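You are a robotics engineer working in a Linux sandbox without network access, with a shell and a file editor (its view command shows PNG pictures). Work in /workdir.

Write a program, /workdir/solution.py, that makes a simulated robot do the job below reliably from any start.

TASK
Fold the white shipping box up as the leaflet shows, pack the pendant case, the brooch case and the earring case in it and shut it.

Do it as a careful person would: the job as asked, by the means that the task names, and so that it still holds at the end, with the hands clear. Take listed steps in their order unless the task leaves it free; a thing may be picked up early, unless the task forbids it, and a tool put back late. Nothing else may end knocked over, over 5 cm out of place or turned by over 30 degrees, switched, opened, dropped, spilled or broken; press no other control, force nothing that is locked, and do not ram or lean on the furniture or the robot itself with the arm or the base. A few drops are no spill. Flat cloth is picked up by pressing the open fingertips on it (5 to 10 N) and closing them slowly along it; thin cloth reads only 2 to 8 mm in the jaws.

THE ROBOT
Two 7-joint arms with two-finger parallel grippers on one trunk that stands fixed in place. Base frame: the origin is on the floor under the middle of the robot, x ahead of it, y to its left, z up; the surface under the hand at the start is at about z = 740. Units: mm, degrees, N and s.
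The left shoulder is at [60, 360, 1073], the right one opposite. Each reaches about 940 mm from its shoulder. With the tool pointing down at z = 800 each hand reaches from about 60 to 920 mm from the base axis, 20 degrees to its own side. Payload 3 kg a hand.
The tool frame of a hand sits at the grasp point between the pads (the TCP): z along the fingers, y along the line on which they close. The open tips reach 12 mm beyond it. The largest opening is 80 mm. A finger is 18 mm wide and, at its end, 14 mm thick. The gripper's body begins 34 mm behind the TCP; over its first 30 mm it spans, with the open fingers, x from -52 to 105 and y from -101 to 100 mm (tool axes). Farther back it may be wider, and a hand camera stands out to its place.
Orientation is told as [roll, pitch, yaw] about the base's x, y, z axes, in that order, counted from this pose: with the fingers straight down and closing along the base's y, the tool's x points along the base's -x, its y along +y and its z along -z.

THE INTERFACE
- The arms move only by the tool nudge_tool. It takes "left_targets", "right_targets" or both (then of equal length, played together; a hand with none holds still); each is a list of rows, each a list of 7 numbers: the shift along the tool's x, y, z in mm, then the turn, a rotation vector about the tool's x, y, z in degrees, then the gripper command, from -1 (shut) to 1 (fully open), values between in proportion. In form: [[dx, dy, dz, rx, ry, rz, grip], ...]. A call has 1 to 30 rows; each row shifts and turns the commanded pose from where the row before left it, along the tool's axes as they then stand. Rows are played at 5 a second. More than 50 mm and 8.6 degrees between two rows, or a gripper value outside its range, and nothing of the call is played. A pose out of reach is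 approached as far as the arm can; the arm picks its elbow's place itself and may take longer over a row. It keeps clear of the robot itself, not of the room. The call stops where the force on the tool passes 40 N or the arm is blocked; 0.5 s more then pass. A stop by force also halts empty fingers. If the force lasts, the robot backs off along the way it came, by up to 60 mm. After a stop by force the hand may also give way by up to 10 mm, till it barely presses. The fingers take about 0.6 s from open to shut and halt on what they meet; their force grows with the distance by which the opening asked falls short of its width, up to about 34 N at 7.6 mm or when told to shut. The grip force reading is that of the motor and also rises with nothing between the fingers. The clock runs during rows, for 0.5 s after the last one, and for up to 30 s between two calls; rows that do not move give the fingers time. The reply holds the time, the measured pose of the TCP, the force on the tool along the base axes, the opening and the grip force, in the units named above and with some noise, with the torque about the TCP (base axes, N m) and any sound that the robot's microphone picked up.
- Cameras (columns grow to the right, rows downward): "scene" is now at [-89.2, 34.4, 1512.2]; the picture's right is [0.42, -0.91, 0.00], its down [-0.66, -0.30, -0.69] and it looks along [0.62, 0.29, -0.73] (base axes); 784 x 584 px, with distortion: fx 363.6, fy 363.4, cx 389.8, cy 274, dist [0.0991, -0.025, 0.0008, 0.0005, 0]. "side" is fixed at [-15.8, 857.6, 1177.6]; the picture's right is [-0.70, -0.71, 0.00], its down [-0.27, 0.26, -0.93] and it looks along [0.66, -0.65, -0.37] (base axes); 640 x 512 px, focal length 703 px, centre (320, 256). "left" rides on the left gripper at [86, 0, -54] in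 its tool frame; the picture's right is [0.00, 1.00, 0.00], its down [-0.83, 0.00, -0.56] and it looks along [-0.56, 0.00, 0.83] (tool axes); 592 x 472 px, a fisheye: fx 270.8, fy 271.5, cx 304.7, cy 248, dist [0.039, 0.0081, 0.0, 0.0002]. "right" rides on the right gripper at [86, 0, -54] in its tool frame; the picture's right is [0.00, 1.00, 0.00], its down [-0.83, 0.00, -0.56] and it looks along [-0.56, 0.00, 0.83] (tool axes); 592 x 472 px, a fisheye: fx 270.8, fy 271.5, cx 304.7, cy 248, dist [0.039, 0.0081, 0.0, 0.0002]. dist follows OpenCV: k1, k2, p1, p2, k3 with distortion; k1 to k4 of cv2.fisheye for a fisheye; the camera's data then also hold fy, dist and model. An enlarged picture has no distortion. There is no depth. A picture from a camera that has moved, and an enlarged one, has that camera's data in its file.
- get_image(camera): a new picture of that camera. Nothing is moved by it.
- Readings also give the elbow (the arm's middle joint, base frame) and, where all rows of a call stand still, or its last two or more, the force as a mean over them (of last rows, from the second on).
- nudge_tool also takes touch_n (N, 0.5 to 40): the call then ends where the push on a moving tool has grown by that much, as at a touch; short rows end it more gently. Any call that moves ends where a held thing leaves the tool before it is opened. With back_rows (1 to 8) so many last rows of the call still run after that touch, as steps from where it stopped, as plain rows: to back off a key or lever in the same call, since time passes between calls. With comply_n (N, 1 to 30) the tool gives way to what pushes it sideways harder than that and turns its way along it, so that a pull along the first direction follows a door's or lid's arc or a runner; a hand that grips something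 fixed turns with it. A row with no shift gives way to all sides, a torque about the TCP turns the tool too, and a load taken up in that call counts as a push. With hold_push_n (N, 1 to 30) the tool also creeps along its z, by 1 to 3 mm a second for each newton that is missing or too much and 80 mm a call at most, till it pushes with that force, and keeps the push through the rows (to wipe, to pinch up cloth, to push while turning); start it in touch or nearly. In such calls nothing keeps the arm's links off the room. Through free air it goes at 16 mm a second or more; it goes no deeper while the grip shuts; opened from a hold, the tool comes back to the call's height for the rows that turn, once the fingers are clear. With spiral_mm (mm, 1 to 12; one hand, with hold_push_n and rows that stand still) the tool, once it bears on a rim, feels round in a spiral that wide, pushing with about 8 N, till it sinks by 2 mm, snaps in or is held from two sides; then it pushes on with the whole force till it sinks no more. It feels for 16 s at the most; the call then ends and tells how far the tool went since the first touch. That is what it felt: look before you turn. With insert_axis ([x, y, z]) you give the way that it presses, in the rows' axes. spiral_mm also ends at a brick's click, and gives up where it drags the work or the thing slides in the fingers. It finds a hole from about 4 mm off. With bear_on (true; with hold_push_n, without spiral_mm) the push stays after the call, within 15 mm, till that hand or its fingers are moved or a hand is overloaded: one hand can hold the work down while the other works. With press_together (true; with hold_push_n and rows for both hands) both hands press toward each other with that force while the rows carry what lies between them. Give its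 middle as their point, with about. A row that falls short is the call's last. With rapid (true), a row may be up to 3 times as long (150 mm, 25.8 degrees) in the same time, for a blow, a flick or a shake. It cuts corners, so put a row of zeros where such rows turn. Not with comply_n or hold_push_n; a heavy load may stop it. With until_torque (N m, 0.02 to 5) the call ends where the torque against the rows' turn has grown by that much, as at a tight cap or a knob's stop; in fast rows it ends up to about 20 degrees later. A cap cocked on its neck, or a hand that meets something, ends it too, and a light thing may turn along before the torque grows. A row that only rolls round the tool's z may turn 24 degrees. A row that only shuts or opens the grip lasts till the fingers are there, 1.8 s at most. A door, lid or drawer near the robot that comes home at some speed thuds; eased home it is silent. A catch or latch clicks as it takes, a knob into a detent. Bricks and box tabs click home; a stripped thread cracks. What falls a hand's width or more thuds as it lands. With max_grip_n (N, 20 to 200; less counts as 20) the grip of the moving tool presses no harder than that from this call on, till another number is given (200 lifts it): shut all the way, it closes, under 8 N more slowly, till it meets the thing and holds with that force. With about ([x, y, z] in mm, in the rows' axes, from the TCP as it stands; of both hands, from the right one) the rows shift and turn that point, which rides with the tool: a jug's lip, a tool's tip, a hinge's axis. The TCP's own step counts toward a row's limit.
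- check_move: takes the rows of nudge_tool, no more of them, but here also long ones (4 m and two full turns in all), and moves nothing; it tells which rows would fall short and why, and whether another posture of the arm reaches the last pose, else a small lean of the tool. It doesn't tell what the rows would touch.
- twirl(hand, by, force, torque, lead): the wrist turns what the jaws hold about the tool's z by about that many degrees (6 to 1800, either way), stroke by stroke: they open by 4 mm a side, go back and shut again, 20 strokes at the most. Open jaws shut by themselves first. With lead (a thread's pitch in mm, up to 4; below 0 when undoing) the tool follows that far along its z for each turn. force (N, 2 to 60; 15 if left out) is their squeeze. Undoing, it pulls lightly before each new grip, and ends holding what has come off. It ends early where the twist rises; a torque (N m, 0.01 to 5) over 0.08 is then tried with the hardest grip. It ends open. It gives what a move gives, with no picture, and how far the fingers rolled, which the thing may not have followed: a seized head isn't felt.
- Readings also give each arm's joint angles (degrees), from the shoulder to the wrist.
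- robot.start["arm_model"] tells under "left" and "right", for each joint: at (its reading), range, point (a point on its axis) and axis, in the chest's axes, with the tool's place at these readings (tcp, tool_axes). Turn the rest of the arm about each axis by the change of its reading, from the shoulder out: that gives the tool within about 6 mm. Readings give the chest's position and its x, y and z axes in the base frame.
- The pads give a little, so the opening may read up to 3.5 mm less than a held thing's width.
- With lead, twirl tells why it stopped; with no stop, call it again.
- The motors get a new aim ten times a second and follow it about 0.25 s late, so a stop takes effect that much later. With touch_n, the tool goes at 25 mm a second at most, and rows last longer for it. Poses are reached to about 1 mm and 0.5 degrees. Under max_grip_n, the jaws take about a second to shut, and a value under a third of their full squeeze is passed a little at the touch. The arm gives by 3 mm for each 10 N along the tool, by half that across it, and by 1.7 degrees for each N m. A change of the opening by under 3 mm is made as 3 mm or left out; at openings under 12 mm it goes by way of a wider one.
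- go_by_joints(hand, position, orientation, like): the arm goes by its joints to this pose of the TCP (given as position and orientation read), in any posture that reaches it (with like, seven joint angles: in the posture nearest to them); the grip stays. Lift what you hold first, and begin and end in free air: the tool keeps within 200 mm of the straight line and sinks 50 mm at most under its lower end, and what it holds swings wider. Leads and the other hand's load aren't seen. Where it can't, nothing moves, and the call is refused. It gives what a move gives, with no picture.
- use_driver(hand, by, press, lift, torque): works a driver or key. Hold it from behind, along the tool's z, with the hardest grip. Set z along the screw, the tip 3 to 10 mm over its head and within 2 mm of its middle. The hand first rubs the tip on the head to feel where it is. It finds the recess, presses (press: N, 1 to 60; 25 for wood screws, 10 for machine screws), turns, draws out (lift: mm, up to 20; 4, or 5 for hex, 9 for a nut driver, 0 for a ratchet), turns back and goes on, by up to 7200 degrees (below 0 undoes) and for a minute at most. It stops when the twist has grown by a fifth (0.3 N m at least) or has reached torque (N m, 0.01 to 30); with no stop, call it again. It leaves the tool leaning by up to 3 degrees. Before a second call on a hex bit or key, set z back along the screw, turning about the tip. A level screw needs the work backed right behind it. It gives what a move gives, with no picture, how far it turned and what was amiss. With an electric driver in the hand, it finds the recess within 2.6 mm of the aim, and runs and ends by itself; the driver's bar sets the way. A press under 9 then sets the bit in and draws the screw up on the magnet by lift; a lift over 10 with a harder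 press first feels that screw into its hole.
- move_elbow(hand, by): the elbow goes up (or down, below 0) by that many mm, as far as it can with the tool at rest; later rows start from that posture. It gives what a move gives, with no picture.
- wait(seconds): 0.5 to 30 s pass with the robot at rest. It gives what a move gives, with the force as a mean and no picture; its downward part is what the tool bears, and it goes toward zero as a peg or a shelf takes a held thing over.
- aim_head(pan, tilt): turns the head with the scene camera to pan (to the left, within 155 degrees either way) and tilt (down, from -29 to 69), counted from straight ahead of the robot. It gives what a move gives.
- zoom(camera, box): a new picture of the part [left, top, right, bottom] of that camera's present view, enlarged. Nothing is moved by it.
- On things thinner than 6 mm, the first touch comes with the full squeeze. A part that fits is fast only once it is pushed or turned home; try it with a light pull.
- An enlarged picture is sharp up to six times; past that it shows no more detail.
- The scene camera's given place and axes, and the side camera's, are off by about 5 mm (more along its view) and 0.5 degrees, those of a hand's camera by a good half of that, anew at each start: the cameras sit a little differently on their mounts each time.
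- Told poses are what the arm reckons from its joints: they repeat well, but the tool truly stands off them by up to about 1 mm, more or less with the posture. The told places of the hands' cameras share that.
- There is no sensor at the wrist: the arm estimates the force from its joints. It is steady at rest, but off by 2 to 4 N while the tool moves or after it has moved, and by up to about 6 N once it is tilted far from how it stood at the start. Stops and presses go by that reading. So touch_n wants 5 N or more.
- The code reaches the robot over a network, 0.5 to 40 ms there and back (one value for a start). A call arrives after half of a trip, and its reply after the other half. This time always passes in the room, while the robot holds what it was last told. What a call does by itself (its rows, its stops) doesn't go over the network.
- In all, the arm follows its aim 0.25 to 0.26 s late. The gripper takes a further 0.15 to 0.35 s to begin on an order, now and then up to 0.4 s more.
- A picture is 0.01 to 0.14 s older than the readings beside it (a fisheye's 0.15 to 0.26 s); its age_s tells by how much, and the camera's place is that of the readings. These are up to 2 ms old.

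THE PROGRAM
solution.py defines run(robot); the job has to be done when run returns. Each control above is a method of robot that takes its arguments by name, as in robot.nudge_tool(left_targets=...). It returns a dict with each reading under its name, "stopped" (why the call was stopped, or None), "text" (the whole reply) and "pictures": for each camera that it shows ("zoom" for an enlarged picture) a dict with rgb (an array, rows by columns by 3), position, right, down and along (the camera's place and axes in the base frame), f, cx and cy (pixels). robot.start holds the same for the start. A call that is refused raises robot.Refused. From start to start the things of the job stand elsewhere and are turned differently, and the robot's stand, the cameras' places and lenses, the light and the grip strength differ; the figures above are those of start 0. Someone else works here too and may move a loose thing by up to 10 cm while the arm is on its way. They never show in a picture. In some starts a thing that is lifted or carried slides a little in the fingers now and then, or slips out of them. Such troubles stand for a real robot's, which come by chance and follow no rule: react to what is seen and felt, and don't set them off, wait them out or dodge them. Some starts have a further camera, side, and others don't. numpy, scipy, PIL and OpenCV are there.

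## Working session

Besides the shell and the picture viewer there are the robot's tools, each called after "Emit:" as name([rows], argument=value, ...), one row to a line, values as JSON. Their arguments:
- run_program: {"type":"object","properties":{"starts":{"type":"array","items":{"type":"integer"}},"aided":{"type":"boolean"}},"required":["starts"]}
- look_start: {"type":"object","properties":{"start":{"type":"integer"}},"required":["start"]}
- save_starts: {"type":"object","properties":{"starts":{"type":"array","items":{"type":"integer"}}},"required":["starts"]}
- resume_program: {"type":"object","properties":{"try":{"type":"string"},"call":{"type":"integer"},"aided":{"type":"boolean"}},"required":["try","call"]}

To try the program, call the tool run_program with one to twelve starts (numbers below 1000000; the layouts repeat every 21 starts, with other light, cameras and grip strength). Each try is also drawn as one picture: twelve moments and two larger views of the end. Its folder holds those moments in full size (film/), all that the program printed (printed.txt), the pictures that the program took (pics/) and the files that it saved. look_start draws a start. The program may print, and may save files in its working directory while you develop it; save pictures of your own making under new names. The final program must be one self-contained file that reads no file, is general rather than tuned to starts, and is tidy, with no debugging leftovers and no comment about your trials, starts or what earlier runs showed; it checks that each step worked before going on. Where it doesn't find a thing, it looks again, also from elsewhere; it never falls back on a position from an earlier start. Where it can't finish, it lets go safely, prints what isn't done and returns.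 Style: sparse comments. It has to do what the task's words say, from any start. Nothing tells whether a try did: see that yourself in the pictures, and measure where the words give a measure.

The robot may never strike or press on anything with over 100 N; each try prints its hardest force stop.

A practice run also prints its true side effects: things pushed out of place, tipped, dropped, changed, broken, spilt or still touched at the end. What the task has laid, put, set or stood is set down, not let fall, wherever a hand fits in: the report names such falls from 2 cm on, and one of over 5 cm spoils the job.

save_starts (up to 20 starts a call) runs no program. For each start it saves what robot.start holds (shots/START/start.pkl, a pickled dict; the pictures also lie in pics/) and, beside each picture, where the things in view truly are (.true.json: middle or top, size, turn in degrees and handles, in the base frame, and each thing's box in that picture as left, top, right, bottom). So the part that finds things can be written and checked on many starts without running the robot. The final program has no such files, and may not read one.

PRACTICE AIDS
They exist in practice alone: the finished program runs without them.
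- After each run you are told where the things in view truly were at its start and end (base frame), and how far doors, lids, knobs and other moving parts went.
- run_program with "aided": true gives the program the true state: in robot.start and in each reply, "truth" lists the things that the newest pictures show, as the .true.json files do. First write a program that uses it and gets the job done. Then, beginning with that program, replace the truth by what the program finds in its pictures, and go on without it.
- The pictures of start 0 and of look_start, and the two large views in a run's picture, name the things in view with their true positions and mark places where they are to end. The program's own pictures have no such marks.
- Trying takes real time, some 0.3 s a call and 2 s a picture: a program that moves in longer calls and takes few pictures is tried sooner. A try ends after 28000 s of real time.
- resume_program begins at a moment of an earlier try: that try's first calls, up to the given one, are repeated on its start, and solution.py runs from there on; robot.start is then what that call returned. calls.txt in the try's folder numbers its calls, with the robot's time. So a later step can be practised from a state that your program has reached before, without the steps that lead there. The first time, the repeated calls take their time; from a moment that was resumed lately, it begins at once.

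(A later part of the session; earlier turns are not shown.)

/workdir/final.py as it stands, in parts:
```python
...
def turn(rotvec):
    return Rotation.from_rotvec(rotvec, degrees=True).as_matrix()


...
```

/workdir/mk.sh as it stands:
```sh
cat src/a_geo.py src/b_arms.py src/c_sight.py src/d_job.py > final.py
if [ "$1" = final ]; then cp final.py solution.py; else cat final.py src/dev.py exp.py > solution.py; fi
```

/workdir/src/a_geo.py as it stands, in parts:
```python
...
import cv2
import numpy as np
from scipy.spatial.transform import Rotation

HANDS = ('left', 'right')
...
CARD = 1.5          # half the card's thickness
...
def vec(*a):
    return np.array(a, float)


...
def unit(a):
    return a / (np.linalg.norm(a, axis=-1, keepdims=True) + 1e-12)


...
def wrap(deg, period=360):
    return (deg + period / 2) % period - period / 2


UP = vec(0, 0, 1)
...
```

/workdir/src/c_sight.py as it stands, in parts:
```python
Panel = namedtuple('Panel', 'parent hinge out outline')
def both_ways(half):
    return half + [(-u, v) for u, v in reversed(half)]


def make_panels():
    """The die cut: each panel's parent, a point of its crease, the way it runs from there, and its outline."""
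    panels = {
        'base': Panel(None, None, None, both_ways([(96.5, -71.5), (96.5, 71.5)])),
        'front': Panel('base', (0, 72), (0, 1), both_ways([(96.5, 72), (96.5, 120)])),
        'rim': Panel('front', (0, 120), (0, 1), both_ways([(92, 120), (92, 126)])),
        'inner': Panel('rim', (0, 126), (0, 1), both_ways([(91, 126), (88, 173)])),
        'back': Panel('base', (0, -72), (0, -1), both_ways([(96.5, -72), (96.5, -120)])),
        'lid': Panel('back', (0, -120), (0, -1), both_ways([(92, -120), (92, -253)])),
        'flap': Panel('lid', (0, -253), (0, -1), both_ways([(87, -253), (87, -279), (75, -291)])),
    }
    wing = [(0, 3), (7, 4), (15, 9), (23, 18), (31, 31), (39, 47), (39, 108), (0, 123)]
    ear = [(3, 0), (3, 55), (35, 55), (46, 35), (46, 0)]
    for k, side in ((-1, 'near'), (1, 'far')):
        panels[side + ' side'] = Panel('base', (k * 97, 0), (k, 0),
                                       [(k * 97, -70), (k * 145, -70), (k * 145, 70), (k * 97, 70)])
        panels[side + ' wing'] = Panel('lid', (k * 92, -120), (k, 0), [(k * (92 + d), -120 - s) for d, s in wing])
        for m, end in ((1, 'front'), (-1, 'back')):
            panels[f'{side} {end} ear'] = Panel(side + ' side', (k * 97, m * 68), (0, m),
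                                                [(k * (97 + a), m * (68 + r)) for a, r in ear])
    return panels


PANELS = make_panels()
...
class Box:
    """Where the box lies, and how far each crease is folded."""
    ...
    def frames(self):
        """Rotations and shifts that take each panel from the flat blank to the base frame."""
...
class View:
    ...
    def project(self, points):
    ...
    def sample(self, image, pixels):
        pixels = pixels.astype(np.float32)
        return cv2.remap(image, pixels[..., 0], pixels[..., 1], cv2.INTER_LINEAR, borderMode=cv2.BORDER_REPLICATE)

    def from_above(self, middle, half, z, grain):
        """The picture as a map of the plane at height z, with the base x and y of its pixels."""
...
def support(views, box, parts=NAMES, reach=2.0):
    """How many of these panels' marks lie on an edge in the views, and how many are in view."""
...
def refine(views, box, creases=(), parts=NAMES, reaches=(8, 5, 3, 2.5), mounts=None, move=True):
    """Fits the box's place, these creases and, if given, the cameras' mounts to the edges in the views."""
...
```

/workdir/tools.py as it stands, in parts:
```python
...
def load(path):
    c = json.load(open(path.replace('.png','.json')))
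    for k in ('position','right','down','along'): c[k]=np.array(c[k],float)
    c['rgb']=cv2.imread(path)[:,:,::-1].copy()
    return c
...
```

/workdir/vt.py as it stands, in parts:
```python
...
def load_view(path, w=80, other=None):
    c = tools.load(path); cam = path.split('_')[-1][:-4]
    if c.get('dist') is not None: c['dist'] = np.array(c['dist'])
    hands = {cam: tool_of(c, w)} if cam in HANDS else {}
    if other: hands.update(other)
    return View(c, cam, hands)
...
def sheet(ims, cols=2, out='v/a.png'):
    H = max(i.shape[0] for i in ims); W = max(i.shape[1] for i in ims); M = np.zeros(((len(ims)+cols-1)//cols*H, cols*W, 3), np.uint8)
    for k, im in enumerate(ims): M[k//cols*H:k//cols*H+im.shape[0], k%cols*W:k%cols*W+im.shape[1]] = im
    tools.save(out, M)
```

```bash
cd /workdir && python3 - <<'E'
s=open('src/c_sight.py').read()
a=s.index("        'base': Panel(None"); b=s.index("    for k, side in ((-1, 'near')")
s=s[:a]+"""        'base': Panel(None, None, None, both_ways([(96.5, -71.5), (96.5, 71.5)])),
        'front': Panel('base', (0, 72), (0, 1), both_ways([(97, 72), (97, 120)])),
        'rim': Panel('front', (0, 120), (0, 1), both_ways([(94, 120), (94, 126)])),
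        'inner': Panel('rim', (0, 126), (0, 1), both_ways([(94, 126), (91, 172.5)])),
        'back': Panel('base', (0, -72), (0, -1), both_ways([(96.5, -72), (96.5, -120)])),
        'lid': Panel('back', (0, -120), (0, -1), both_ways([(92, -120), (92, -253)])),
        'flap': Panel('lid', (0, -253), (0, -1), both_ways([(87, -253), (75, -292)])),
    }
    wing = [(0, 6), (7, 7), (15, 12), (23, 20), (31, 33), (39.5, 49), (39.5, 111), (0, 126)]
"""+s[b:]
s=s.replace("""        for m, end in ((1, 'front'), (-1, 'back')):
""","""        for m, end, length in ((1, 'front', 59), (-1, 'back', 55)):
            ear = [(3, 0), (3, length), (35, length), (46, length - 20), (46, 0)]
""")
open('src/c_sight.py','w').write(s)
E
sh mk.sh && python3 t1.py
```

```text
2 [502.68  44.84 740.6    0.17] (502, 45, 0.5) {'left': array([ 1.18,  2.02, -6.74, -0.1 , -0.05, -0.33]), 'right': array([ 2.18, -0.16,  4.16, -0.18,  0.06,  0.19])} [1821. 1933.] 0.4
    left [ 0.05  0.56  0.   -0.03]
    right [ 0.04 -0.17  0.   -0.01]
    left [-0.01  0.64  0.   -0.02]
    right [ 0.08 -0.13  0.   -0.02]
    left [-0.05  0.84 -0.    0.03]
    right [-0.16 -0.34 -0.    0.02]
6 [500.45  43.33 740.6    0.74] (500, 44, 1) {'left': array([ 1.08, -0.4 , -1.51,  0.11,  0.13,  0.1 ]), 'right': array([-0.8 ,  0.34, -2.77,  0.4 , -0.1 , -0.21])} [1876. 1977.] 0.4
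    left [0.01 0.39 0.   0.01]
    right [ 0.03 -0.21  0.   -0.  ]
    left [-0.04  0.36  0.   -0.04]
    right [ 0.07 -0.03  0.   -0.04]
    left [-0.02  0.27 -0.    0.  ]
    right [-0.07 -0.17 -0.    0.03]
19 [502.26  44.66 740.6   -0.16] (503, 45, -0.3) {'left': array([-0.8 , -2.3 , -2.99, -0.42,  0.26,  0.15]), 'right': array([ 1.02, -0.11, -0.47,  0.06, -0.1 ,  0.29])} [1886. 1978.] 0.4
    left [-0.07 -0.09 -0.    0.02]
    right [-0.18  0.14 -0.    0.05]
    left [ 0.04 -0.18  0.   -0.04]
    right [ 0.36  0.06  0.   -0.07]
    left [0.01 0.07 0.   0.  ]
    right [-0.1  -0.18  0.   -0.01]
front [1. 0.] [97.   74.67] -0.2 0.2 0.3 0.5 0.5 0.4 0.2 0.5 0.6
front [-1.  0.] 0.4
rim [1. 0.] [ 94. 123.] -0.3
rim [-1.  0.] -0.1
inner [1.   0.06] [ 93.83 128.58] -0.2 -0.1 -0.1 -0.1 -0.0 -0.1 -0.0 0.0 0.1
inner [0. 1.] [ 88.47 172.5 ] 0.1 0.2 3.3 3.2 0.1 0.3 0.2 0.4 0.2 3.2 3.0 0.3
inner [-1.    0.06] -0.0
back [ 1. -0.] [ 96.5  -74.67] -0.1 -0.1 0.0 0.1 -0.0 -0.0 0.0 -0.1 0.0
back [-1. -0.] -0.1
lid [ 1. -0.] [  92.   -122.56] 0.6 0.3
lid [-1. -0.] 0.5
flap [ 0.96 -0.29] [  86.25 -255.44] 0.1 0.2 0.3 0.3 0.3 0.5 0.5 0.5
flap [-0. -1.] [  72.5 -292. ] 0.4 0.1 0.1 0.1 0.2 0.3 0.0 0.2 0.1 0.2 0.2 0.1 0.2 0.1 0.2
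flap [-0.96 -0.29] 0.2
near side [-1. -0.] [-145.   -62.5] -0.6 -0.5 -0.5 -0.5 -0.4 -0.4 -0.4 -0.4 -0.4 -0.5 -0.4 -0.4 -0.5
near wing [-0.14  0.99] [ -95.5 -126.5] 0.0
near wing [-0.53  0.85] [-103.  -129.5] -0.1
near wing [-0.71  0.71] [-109. -134.] -0.0 -0.3
near wing [-0.85  0.52] [-116.33 -142.17] -0.0 0.0 0.2
near wing [-0.88  0.47] [-124.42 -155.67] 0.3 0.2 0.1
near wing [-1.  0.] [-131.5  -171.58] 0.4 0.3 0.4 0.4 0.4 0.3 0.4 0.3 0.2 0.4 0.4 0.4
near wing [-0.36 -0.93] [-129.03 -231.94] -0.3 -0.3 -0.3 -0.3 -0.1 -0.1 0.1 -0.0
near front ear [1. 0.] [-100.     70.68] -0.1 -0.4 -0.4 -0.4 -0.5 -0.6 -0.6 -0.5 -0.3 -0.3 0.1
near front ear [0. 1.] [-102.67  127.  ] 1.4 1.6 1.3 1.4 1.6 1.4
near front ear [-0.88  0.48] [-133.38  124.5 ] 1.2 1.0 0.7 0.5
near front ear [-1.  0.] [-143.    104.21] -0.3 -0.3 -0.3 -0.2 -0.2 -0.4 -0.3
near back ear [ 1. -0.] [-100.   -70.5] 0.2 0.4 0.3 0.3 0.2 0.1 0.1 0.1 0.3 0.2 0.4
near back ear [-0. -1.] [-102.67 -123.  ] 0.6 0.8 0.7 0.8 0.8 0.8
near back ear [-0.88 -0.48] [-133.38 -120.5 ] 0.7 0.5 0.2 -0.0
near back ear [-1. -0.] [-143.  -100.5] -0.4 -0.4 -0.4 -0.4 -0.4 -0.4 -0.4
far side [1. 0.] -0.5
far wing [0.14 0.99] -0.0
far wing [0.53 0.85] 0.0
far wing [0.71 0.71] -0.3
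far wing [0.85 0.52] -0.0
far wing [0.88 0.47] 0.2
far wing [ 1. -0.] 0.4
far wing [ 0.36 -0.93] -0.2
far front ear [-1. -0.] -0.2
far front ear [-0.  1.] 1.2
far front ear [0.88 0.48] 0.9
far front ear [ 1. -0.] -0.2
far back ear [-1.  0.] -0.1
far back ear [ 0. -1.] 0.7
far back ear [ 0.88 -0.48] 0.3
far back ear [1. 0.] -0.4
```

```bash
cd /workdir && python3 - <<'E'
s=open('src/c_sight.py').read()
s=s.replace("(1, 'front', 59), (-1, 'back', 55)","(1, 'front', 60.5), (-1, 'back', 55.7)").replace("(46, length - 20), (46, 0)]","(45.7, length - 21), (45.7, 0)]").replace("k * 145","k * 144.5").replace("172.5","172.7").replace("(97, 72), (97, 120)","(97.4, 72), (97.4, 120)").replace("(39.5, 49), (39.5, 111)","(39.9, 49), (39.9, 110.7)").replace("(87, -253), (75, -292)","(87.3, -253), (75.3, -292.2)")
open('src/c_sight.py','w').write(s)
E
sh mk.sh; cat > t2.py <<'E'
from vt import *
ims=[]
for st in range(0,21,2):
    for cam in ('left',):
        p=f'shots/{st}/pics/'; f=glob.glob(p+f'*{cam}.png')[0]
        v=load_view(f); T=json.load(open(glob.glob(p+'*scene*.true.json')[0])); T=T if isinstance(T,list) else T['things']
        b=[t for t in T if t['name']=='order board']
        if not b: continue
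        im,xy=v.from_above(np.array(b[0]['centre'][:2])-[0,50],200,766,1.25)
        ims.append(im)
sheet(ims,4)
E
python3 t2.py
```

```text
(no output)
```

View /workdir/v/a.png

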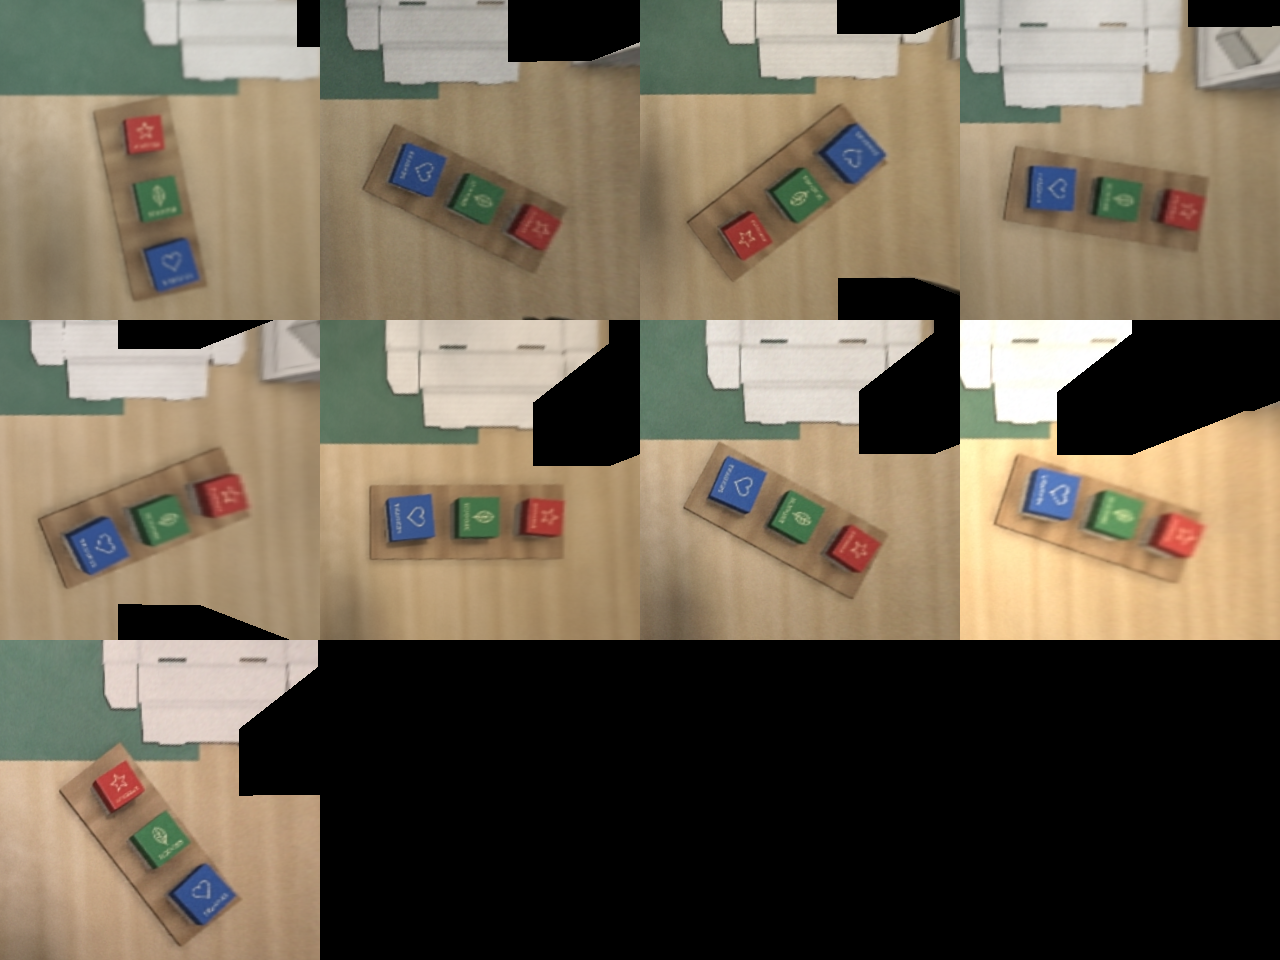

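```bash
cd /workdir && cat > t2.py <<'E'
from vt import *
acc={}
for st in range(0,21):
    p=f'shots/{st}/pics/'
    T=json.load(open(glob.glob(p+'*scene*.true.json')[0])); T=T if isinstance(T,list) else T['things']
    for cam in ('left','scene'):
        v=load_view(glob.glob(p+f'*{cam}.png')[0])
        things=[(t['name'][:5],t['centre'][:2],766,16) for t in T if t['name'].endswith('case')]+[('mat',(420,150),740,40),('table',(560,640),740,15)]+[('board',np.array(t['centre'][:2])+turn([0,0,t['yaw']])[:2,0]*40,746,5) for t in T if t['name']=='order board']+[('white',t['centre'][:2],743,30) for t in T if t['name']=='white shipping box']
        for n,c,z,h in things:
            im,_=v.from_above(np.array(c),h,z,2); px=im.reshape(-1,3); px=px[px.max(1)>0]
            if len(px)<20: continue
            m=np.median(px,0); hsv=cv2.cvtColor(np.uint8([[m]]),cv2.COLOR_RGB2HSV)[0,0]
            acc.setdefault((n,cam),[]).append(hsv)
for k,a in sorted(acc.items()):
    a=np.array(a,int)
    if k[0]=='earri': a[:,0]=(a[:,0]+90)%180-90
    print(k,len(a),'H',np.percentile(a[:,0],[0,15,50,85,100]),'S',np.percentile(a[:,1],[0,15,50,85,100]),'V',np.percentile(a[:,2],[0,50,100]))
E
python3 t2.py
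```

```text
('board', 'left') 15 H [15.  16.  17.  52.2 64. ] S [ 70.   87.1  95.   98.9 106. ] V [107. 135. 171.]
('board', 'scene') 15 H [14.  14.1 16.  52.2 60. ] S [ 79.   90.1 104.  107.9 118. ] V [ 88. 129. 170.]
('brooc', 'left') 21 H [55. 59. 63. 65. 71.] S [ 87.  91.  96. 103. 108.] V [ 83. 109. 157.]
('brooc', 'scene') 21 H [30. 54. 58. 64. 64.] S [  2.  79.  89.  93. 101.] V [ 88. 105. 137.]
('earri', 'left') 21 H [-2.  1.  2.  3.  4.] S [ 77. 156. 165. 171. 185.] V [122. 161. 226.]
('earri', 'scene') 21 H [ 2.  2.  3.  4. 11.] S [105. 138. 161. 171. 173.] V [104. 145. 203.]
('mat', 'left') 21 H [48. 65. 71. 73. 83.] S [45. 51. 60. 64. 73.] V [ 85. 108. 151.]
('mat', 'scene') 21 H [57. 63. 69. 73. 74.] S [44. 51. 57. 62. 64.] V [ 87. 105. 152.]
('penda', 'left') 21 H [109. 109. 110. 111. 111.] S [124. 137. 149. 156. 168.] V [104. 132. 191.]
('penda', 'scene') 21 H [109. 110. 110. 111. 113.] S [ 23. 123. 138. 143. 155.] V [ 88. 122. 163.]
('table', 'left') 21 H [15. 17. 18. 19. 20.] S [ 58.  76.  83.  89. 105.] V [133. 153. 236.]
('table', 'scene') 21 H [  5.  16.  17.  19. 120.] S [ 13.  79.  89.  92. 102.] V [ 38. 153. 183.]
('white', 'left') 21 H [  5.  13.  19.  30. 109.] S [ 2. 10. 17. 27. 45.] V [158. 216. 255.]
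('white', 'scene') 21 H [ 9. 14. 17. 23. 27.] S [ 5. 13. 22. 35. 37.] V [167. 215. 255.]
```

```bash
cd /workdir && cat > t2.py <<'E'
from vt import *
ims=[]
for st in range(0,21):
    p=f'shots/{st}/pics/'
    T={}
    for f in glob.glob(p+'*.true.json'):
        d=json.load(open(f)); d=d if isinstance(d,list) else d['things']
        T.update({t['name']:t for t in d})
    print(st, T['white shipping box']['centre'][:2], [(T[n]['centre'][:2], T[n]['yaw']) for n in ('pendant case','brooch case','earring case')], [n for n in T if 'box' not in n and 'case' not in n])
    if st in (6,8,3,13):
        v=load_view(glob.glob(p+'*left.png')[0]); im,xy=v.from_above(np.array([750,300]),250,741,1.0)
        im=im.copy()
        for x in range(500,1000,50):
            for y in range(50,550,50): cv2.circle(im,(x-500,y-50),1,(255,0,0),-1)
            cv2.putText(im,str(x),(x-500,12),0,.4,(255,0,0)); cv2.putText(im,str(x-450),(0,x-500),0,.4,(255,0,0))
        ims.append(im)
sheet(ims,2)
E
python3 t2.py | sed 's/\.0//g'
```

```text
0 [670, 120] [([551, 537], 163), ([533, 454], 168), ([516, 373], 173)] ['order board']
1 [670, 120] [([622, 509], -140), ([682, 449], -135), ([742, 391], -130)] []
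2 [620, 120] [([561, 415], -69), ([637, 452], -64), ([712, 489], -59)] ['order board']
3 [670, 120] [([506, 445], -104), ([590, 432], -99), ([672, 420], -94)] ['order board']
4 [620, 120] [([630, 396], 47), ([563, 448], 53), ([497, 498], 58)] ['order board']
5 [670, 120] [([596, 363], -15), ([610, 447], -10), ([624, 529], -5)] ['order board']
6 [670, 120] [([628, 403], -86), ([712, 417], -80), ([794, 431], -75)] ['order board']
7 [670, 120] [([589, 466], -105), ([673, 451], -100), ([754, 437], -95)] []
8 [670, 120] [([597, 485], -117), ([675, 453], -112), ([753, 422], -107)] ['order board']
9 [620, 120] [([505, 385], -76), ([585, 412], -71), ([664, 439], -66)] ['order board']
10 [620, 120] [([500, 424], -95), ([585, 423], -90), ([668, 423], -85)] ['order board']
11 [670, 120] [([618, 384], -44), ([671, 450], -39), ([723, 515], -34)] []
12 [670, 120] [([724, 416], 70), ([641, 438], 75), ([561, 459], 80)] []
13 [620, 120] [([761, 405], 64), ([682, 436], 69), ([605, 466], 74)] ['order board']
14 [620, 120] [([508, 386], -67), ([583, 426], -62), ([656, 466], -57)] ['order board']
15 [670, 120] [([588, 494], 119), ([518, 446], 124), ([449, 399], 129)] ['order board']
16 [670, 120] [([685, 406], 100), ([603, 384], 105), ([523, 362], 110)] []
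17 [670, 120] [([621, 415], -70), ([698, 451], -65), ([773, 486], -60)] ['order board']
18 [670, 120] [([634, 399], -77), ([715, 425], -72), ([794, 451], -67)] ['order board']
19 [670, 120] [([677, 381], 92), ([593, 370], 97), ([510, 360], 102)] []
20 [620, 120] [([589, 495], 137), ([537, 428], 142), ([486, 362], 147)] ['order board']
```

View /workdir/v/a.png

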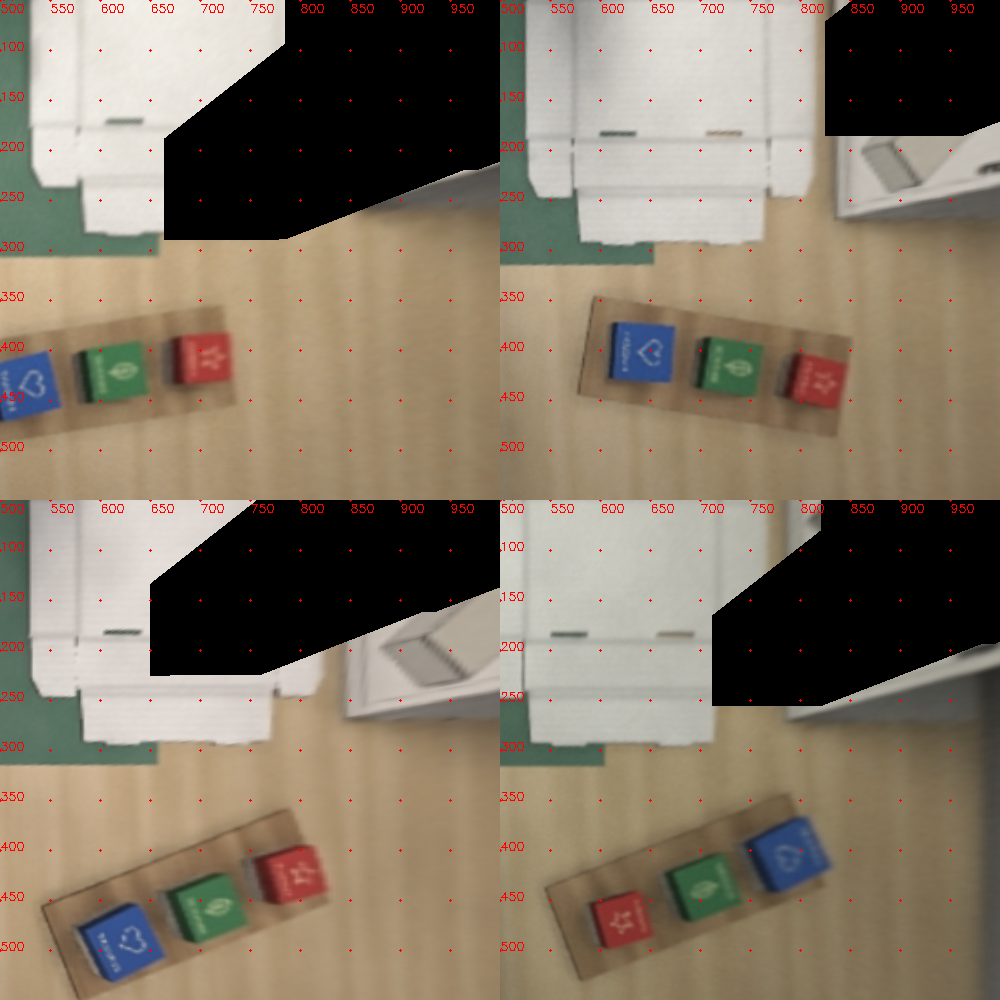

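```bash
cd /workdir && python3 - <<'E'
s=open('src/a_geo.py').read()
s=s.replace("import numpy as np\n","import numpy as np\nfrom scipy.optimize import least_squares\n")
open('src/a_geo.py','w').write(s)
s=open('src/c_sight.py').read()
s+='''

def search_box(view, box, middle, half=420, grain=4):
    """Matches the box's silhouette with the bright parts of the picture, at any place round middle."""
    image, xy = view.from_above(middle, half, box.place[2], grain)
    blue = image[..., 2].astype(np.float32)
    blue[blue == 0] = np.median(blue)
    size, trials = 2 * 330 // grain, []
    for yaw in range(-60, 61, 4):
        trial = Box(*box.place[:3], yaw, box.angles)
        shape = np.zeros((size, size), np.uint8)
        for R, t, panel in zip(*trial.frames(), PANELS.values()):
            corners = np.c_[panel.outline, np.full(len(panel.outline), CARD)] @ R.T + t
            cv2.fillPoly(shape, [np.int32((cast(corners, view.origin, box.place[2]) - box.place[:2]) / grain + size / 2)], 1)
        border = cv2.dilate(shape, np.ones((11, 11), np.uint8)) - shape
        padded = cv2.copyMakeBorder(blue, *[size // 2] * 4, cv2.BORDER_CONSTANT, value=float(np.median(blue)))
        score = cv2.matchTemplate(padded, np.float32(shape / shape.sum() - border / border.sum()), cv2.TM_CCORR)
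        _, best, _, (column, row) = cv2.minMaxLoc(score)
        trials.append((best, *(xy[0, 0] + grain * vec(column, row)), box.place[2], yaw))
    return Box(*max(trials)[1:], box.angles)


def cast(points, origin, z):
    """Where the rays from origin through the points meet the plane at height z."""
    rays = points - origin
    return origin[:2] + rays[..., :2] * (z - origin[2]) / rays[..., 2:]


Case = namedtuple('Case', 'name width channel tint')
CASES = (Case('pendant case', 54, 2, 0.17), Case('brooch case', 50, 1, 0.17), Case('earring case', 44, 0, 0.3))
CASE_HEIGHT = 20
CASE_LID = 10


def square(x, y, z, yaw, width):
    return vec(x, y, z) + width / 2 * vec((1, 1, 0), (-1, 1, 0), (-1, -1, 0), (1, -1, 0)) @ turn([0, 0, yaw]).T


def outside(points, corners):
    """How far points lie outside the convex hull of corners."""
    hull = corners[cv2.convexHull(np.float32(corners - corners.mean(0)), returnPoints=False)[:, 0]]
    sides, to_point = unit(np.roll(hull, -1, 0) - hull), points[:, None] - hull
    return np.max(to_point[..., 0] * sides[:, 1] - to_point[..., 1] * sides[:, 0], 1)


def find_case(view, case, near, half):
    """The middle and the yaw of a case's coloured lid, whose top is thought to be near this point; or None."""
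    grain = max(0.5, half / 250)
    ticks = np.arange(-half, half, grain)
    points = np.stack(np.meshgrid(near[0] + ticks, near[1] + ticks, near[2]), -1)[:, :, 0]
    rgb = cv2.GaussianBlur(view.sample(view.rgb, view.project(points)).astype(np.float32), (0, 0), 1)
    own = rgb[..., case.channel]
    tint = (own - np.delete(rgb, case.channel, -1).max(-1)) / (own + 15)
    blobs = []
    for level in case.tint + 0.025 * np.arange(5):
        for contour in cv2.findContours(np.uint8(tint > level), cv2.RETR_EXTERNAL, cv2.CHAIN_APPROX_NONE)[0]:
            middle, sides, yaw = cv2.minAreaRect(contour)
            sides = np.multiply(sides, grain / case.width)
            if 0.75 < min(sides) and max(sides) < 1.6 and cv2.contourArea(contour) * grain ** 2 > 0.7 * np.prod(sides) * case.width ** 2:
                inner = tint[cv2.fillPoly(np.zeros(tint.shape, np.uint8), [contour], 1) > 0]
                if np.percentile(inner, 70) > case.tint + 0.05:
                    blobs.append((points[contour[:, 0, 1], contour[:, 0, 0], :2], yaw))
        if blobs:
            break
    else:
        return None
    edge, yaw = min(blobs, key=lambda blob: np.linalg.norm(blob[0].mean(0) - near[:2]))

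    def misses(x):
        top = square(*x, case.width)
        corners = cast(np.r_[top, top - CASE_LID * UP], view.origin, near[2])
        return np.r_[outside(edge, corners), (x[2] - near[2]) * grain ** 2]

    fit = least_squares(misses, vec(*edge.mean(0), near[2], yaw), loss='cauchy', f_scale=grain)
    return fit.x if np.median(np.abs(fit.fun)) < 1 + grain else None
'''
open('src/c_sight.py','w').write(s)
E
sh mk.sh; cat > t2.py <<'E'
from vt import *
for st in range(0,21):
    p=f'shots/{st}/pics/'
    T={}
    for f in glob.glob(p+'*.true.json'):
        d=json.load(open(f)); d=d if isinstance(d,list) else d['things']
        T.update({t['name']:t for t in d})
    v=load_view(glob.glob(p+'*left.png')[0]); t=time.time(); out=[]
    for c in CASES:
        r=find_case(v,c,vec(600,330,763),330); tr=T[c.name]
        out.append(None if r is None else np.round(np.r_[r[:3]-[*tr['centre'][:2],766], wrap(r[3]-tr['yaw'],90)]))
    s=load_view(glob.glob(p+'*scene.png')[0])
    b=search_box(s,Box(600,80,740.6,0),vec(600,50))
    print(st,*out,b.place,round(time.time()-t,1))
for st in (2,6,19):
    s=load_view(f'runs/056_start{st}/pics/003_scene.png'); b=search_box(s,Box(600,80,740.6,0),vec(600,50)); b2=refine([s],b); print(b.place,b2.place,support([s],b2))
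E
python3 t2.py
```

```text
0 [ 10.   4. -19.   0.] [ 15.  -1. -30.  -0.] [ 1. -3. -3.  0.] [676.  118.  740.6   0. ] 0.3
1 [ 14.  13. -25.   1.] [ 27.  11. -34.   1.] [  8.   4. -13.   1.] [680.  126.  740.6   0. ] 0.3
2 [ 16.  -3. -20.   0.] [ 32.  -0. -33.   0.] [ 17.  -1. -15.   0.] [620.  122.  740.6   0. ] 0.3
3 [ 11.  -8. -12.  -0.] [ 30. -11. -27.   0.] [ 9. -8. -3.  2.] [648.  122.  740.6   0. ] 0.3
4 [ 26.  -6. -19.   0.] [ 23.  -2. -23.  -0.] [ 2. -4. -0. -0.] [632.  114.  740.6   0. ] 0.3
5 [ 10. -14. -14.   0.] [ 17. -10. -22.   1.] [-3. -4.  1.  0.] [680.  122.  740.6   0. ] 0.3
6 [ 13.  -1. -19.  -0.] [ 33.   0. -38.  -1.] [ 4. -2. -3. -1.] [680.  130.  740.6   0. ] 0.3
7 [ 20.   3. -28.   0.] [ 35.   2. -37.  -0.] [ 5. -1. -3. -1.] [700.  118.  740.6   0. ] 0.3
8 [ 18.   5. -14.   1.] [ 42.   6. -28.   1.] [11.  1. -3. -1.] [660.  114.  740.6   0. ] 0.3
9 [  5.  -1. -11.  -0.] [ 23.   2. -33.   0.] [ 2. -0. -3.  1.] [624.  110.  740.6   0. ] 0.2
10 [  9. -11. -18.  -0.] [ 25. -14. -30.  -0.] [ 3. -6. -3. -0.] [616.  122.  740.6   0. ] 0.3
11 [ 18.  -8. -24.  -0.] [ 37.  -4. -38.  -1.] [ 5. -3. -6. -0.] [680.  126.  740.6   0. ] 0.3
12 [ 52.   2. -44.  -1.] [ 49.   5. -48.  -1.] [-6. -2.  5.  0.] [672.  126.  740.6   0. ] 0.2
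13 [ 41.  -1. -32.  -1.] [ 32.   1. -30.  -0.] [ 6.  2. -7. -0.] [624.  122.  740.6   0. ] 0.3
14 [  6. -12. -14.   0.] [ 18. -11. -24.   1.] [ 1. -5. -2.  0.] [624.  122.  740.6   0. ] 0.3
15 [ 10.   1. -14.   1.] [ 14.  -3. -28.   0.] None [688.  130.  740.6   0. ] 0.2
16 [ 22.  -2. -20.  -0.] [ 31.  -6. -37.  -0.] [-1.  0.  2.  0.] [676.  126.  740.6   0. ] 0.2
17 [ 19.  -3. -20.  -0.] [ 39.  -1. -32.   0.] [10.  1. -7.  1.] [680.  114.  740.6   0. ] 0.3
18 [ 27. -18. -25.   0.] [ 56. -19. -41.   1.] [ 5. -9. -3.  1.] [676.  114.  740.6   0. ] 0.3
19 [ 53.   9. -40.  -1.] [ 40.   7. -38.  -0.] [ 0.  1.  9. -0.] [676.  114.  740.6   0. ] 0.3
20 [12. -1. -8.  0.] [ 16.  -9. -18.  -0.] [-4.  3. 11.  0.] [616.  130.  740.6   0. ] 0.3
[620.  126.  740.6   0. ] [618.51 122.99 740.6    0.04] (np.float64(336.79649536236116), 366)
[676.  130.  740.6   0. ] [675.37 130.5  740.6    0.15] (np.float64(314.2555887912805), 366)
[676.  110.  740.6   0. ] [673.93 110.86 740.6    0.45] (np.float64(331.0459726072811), 366)
```

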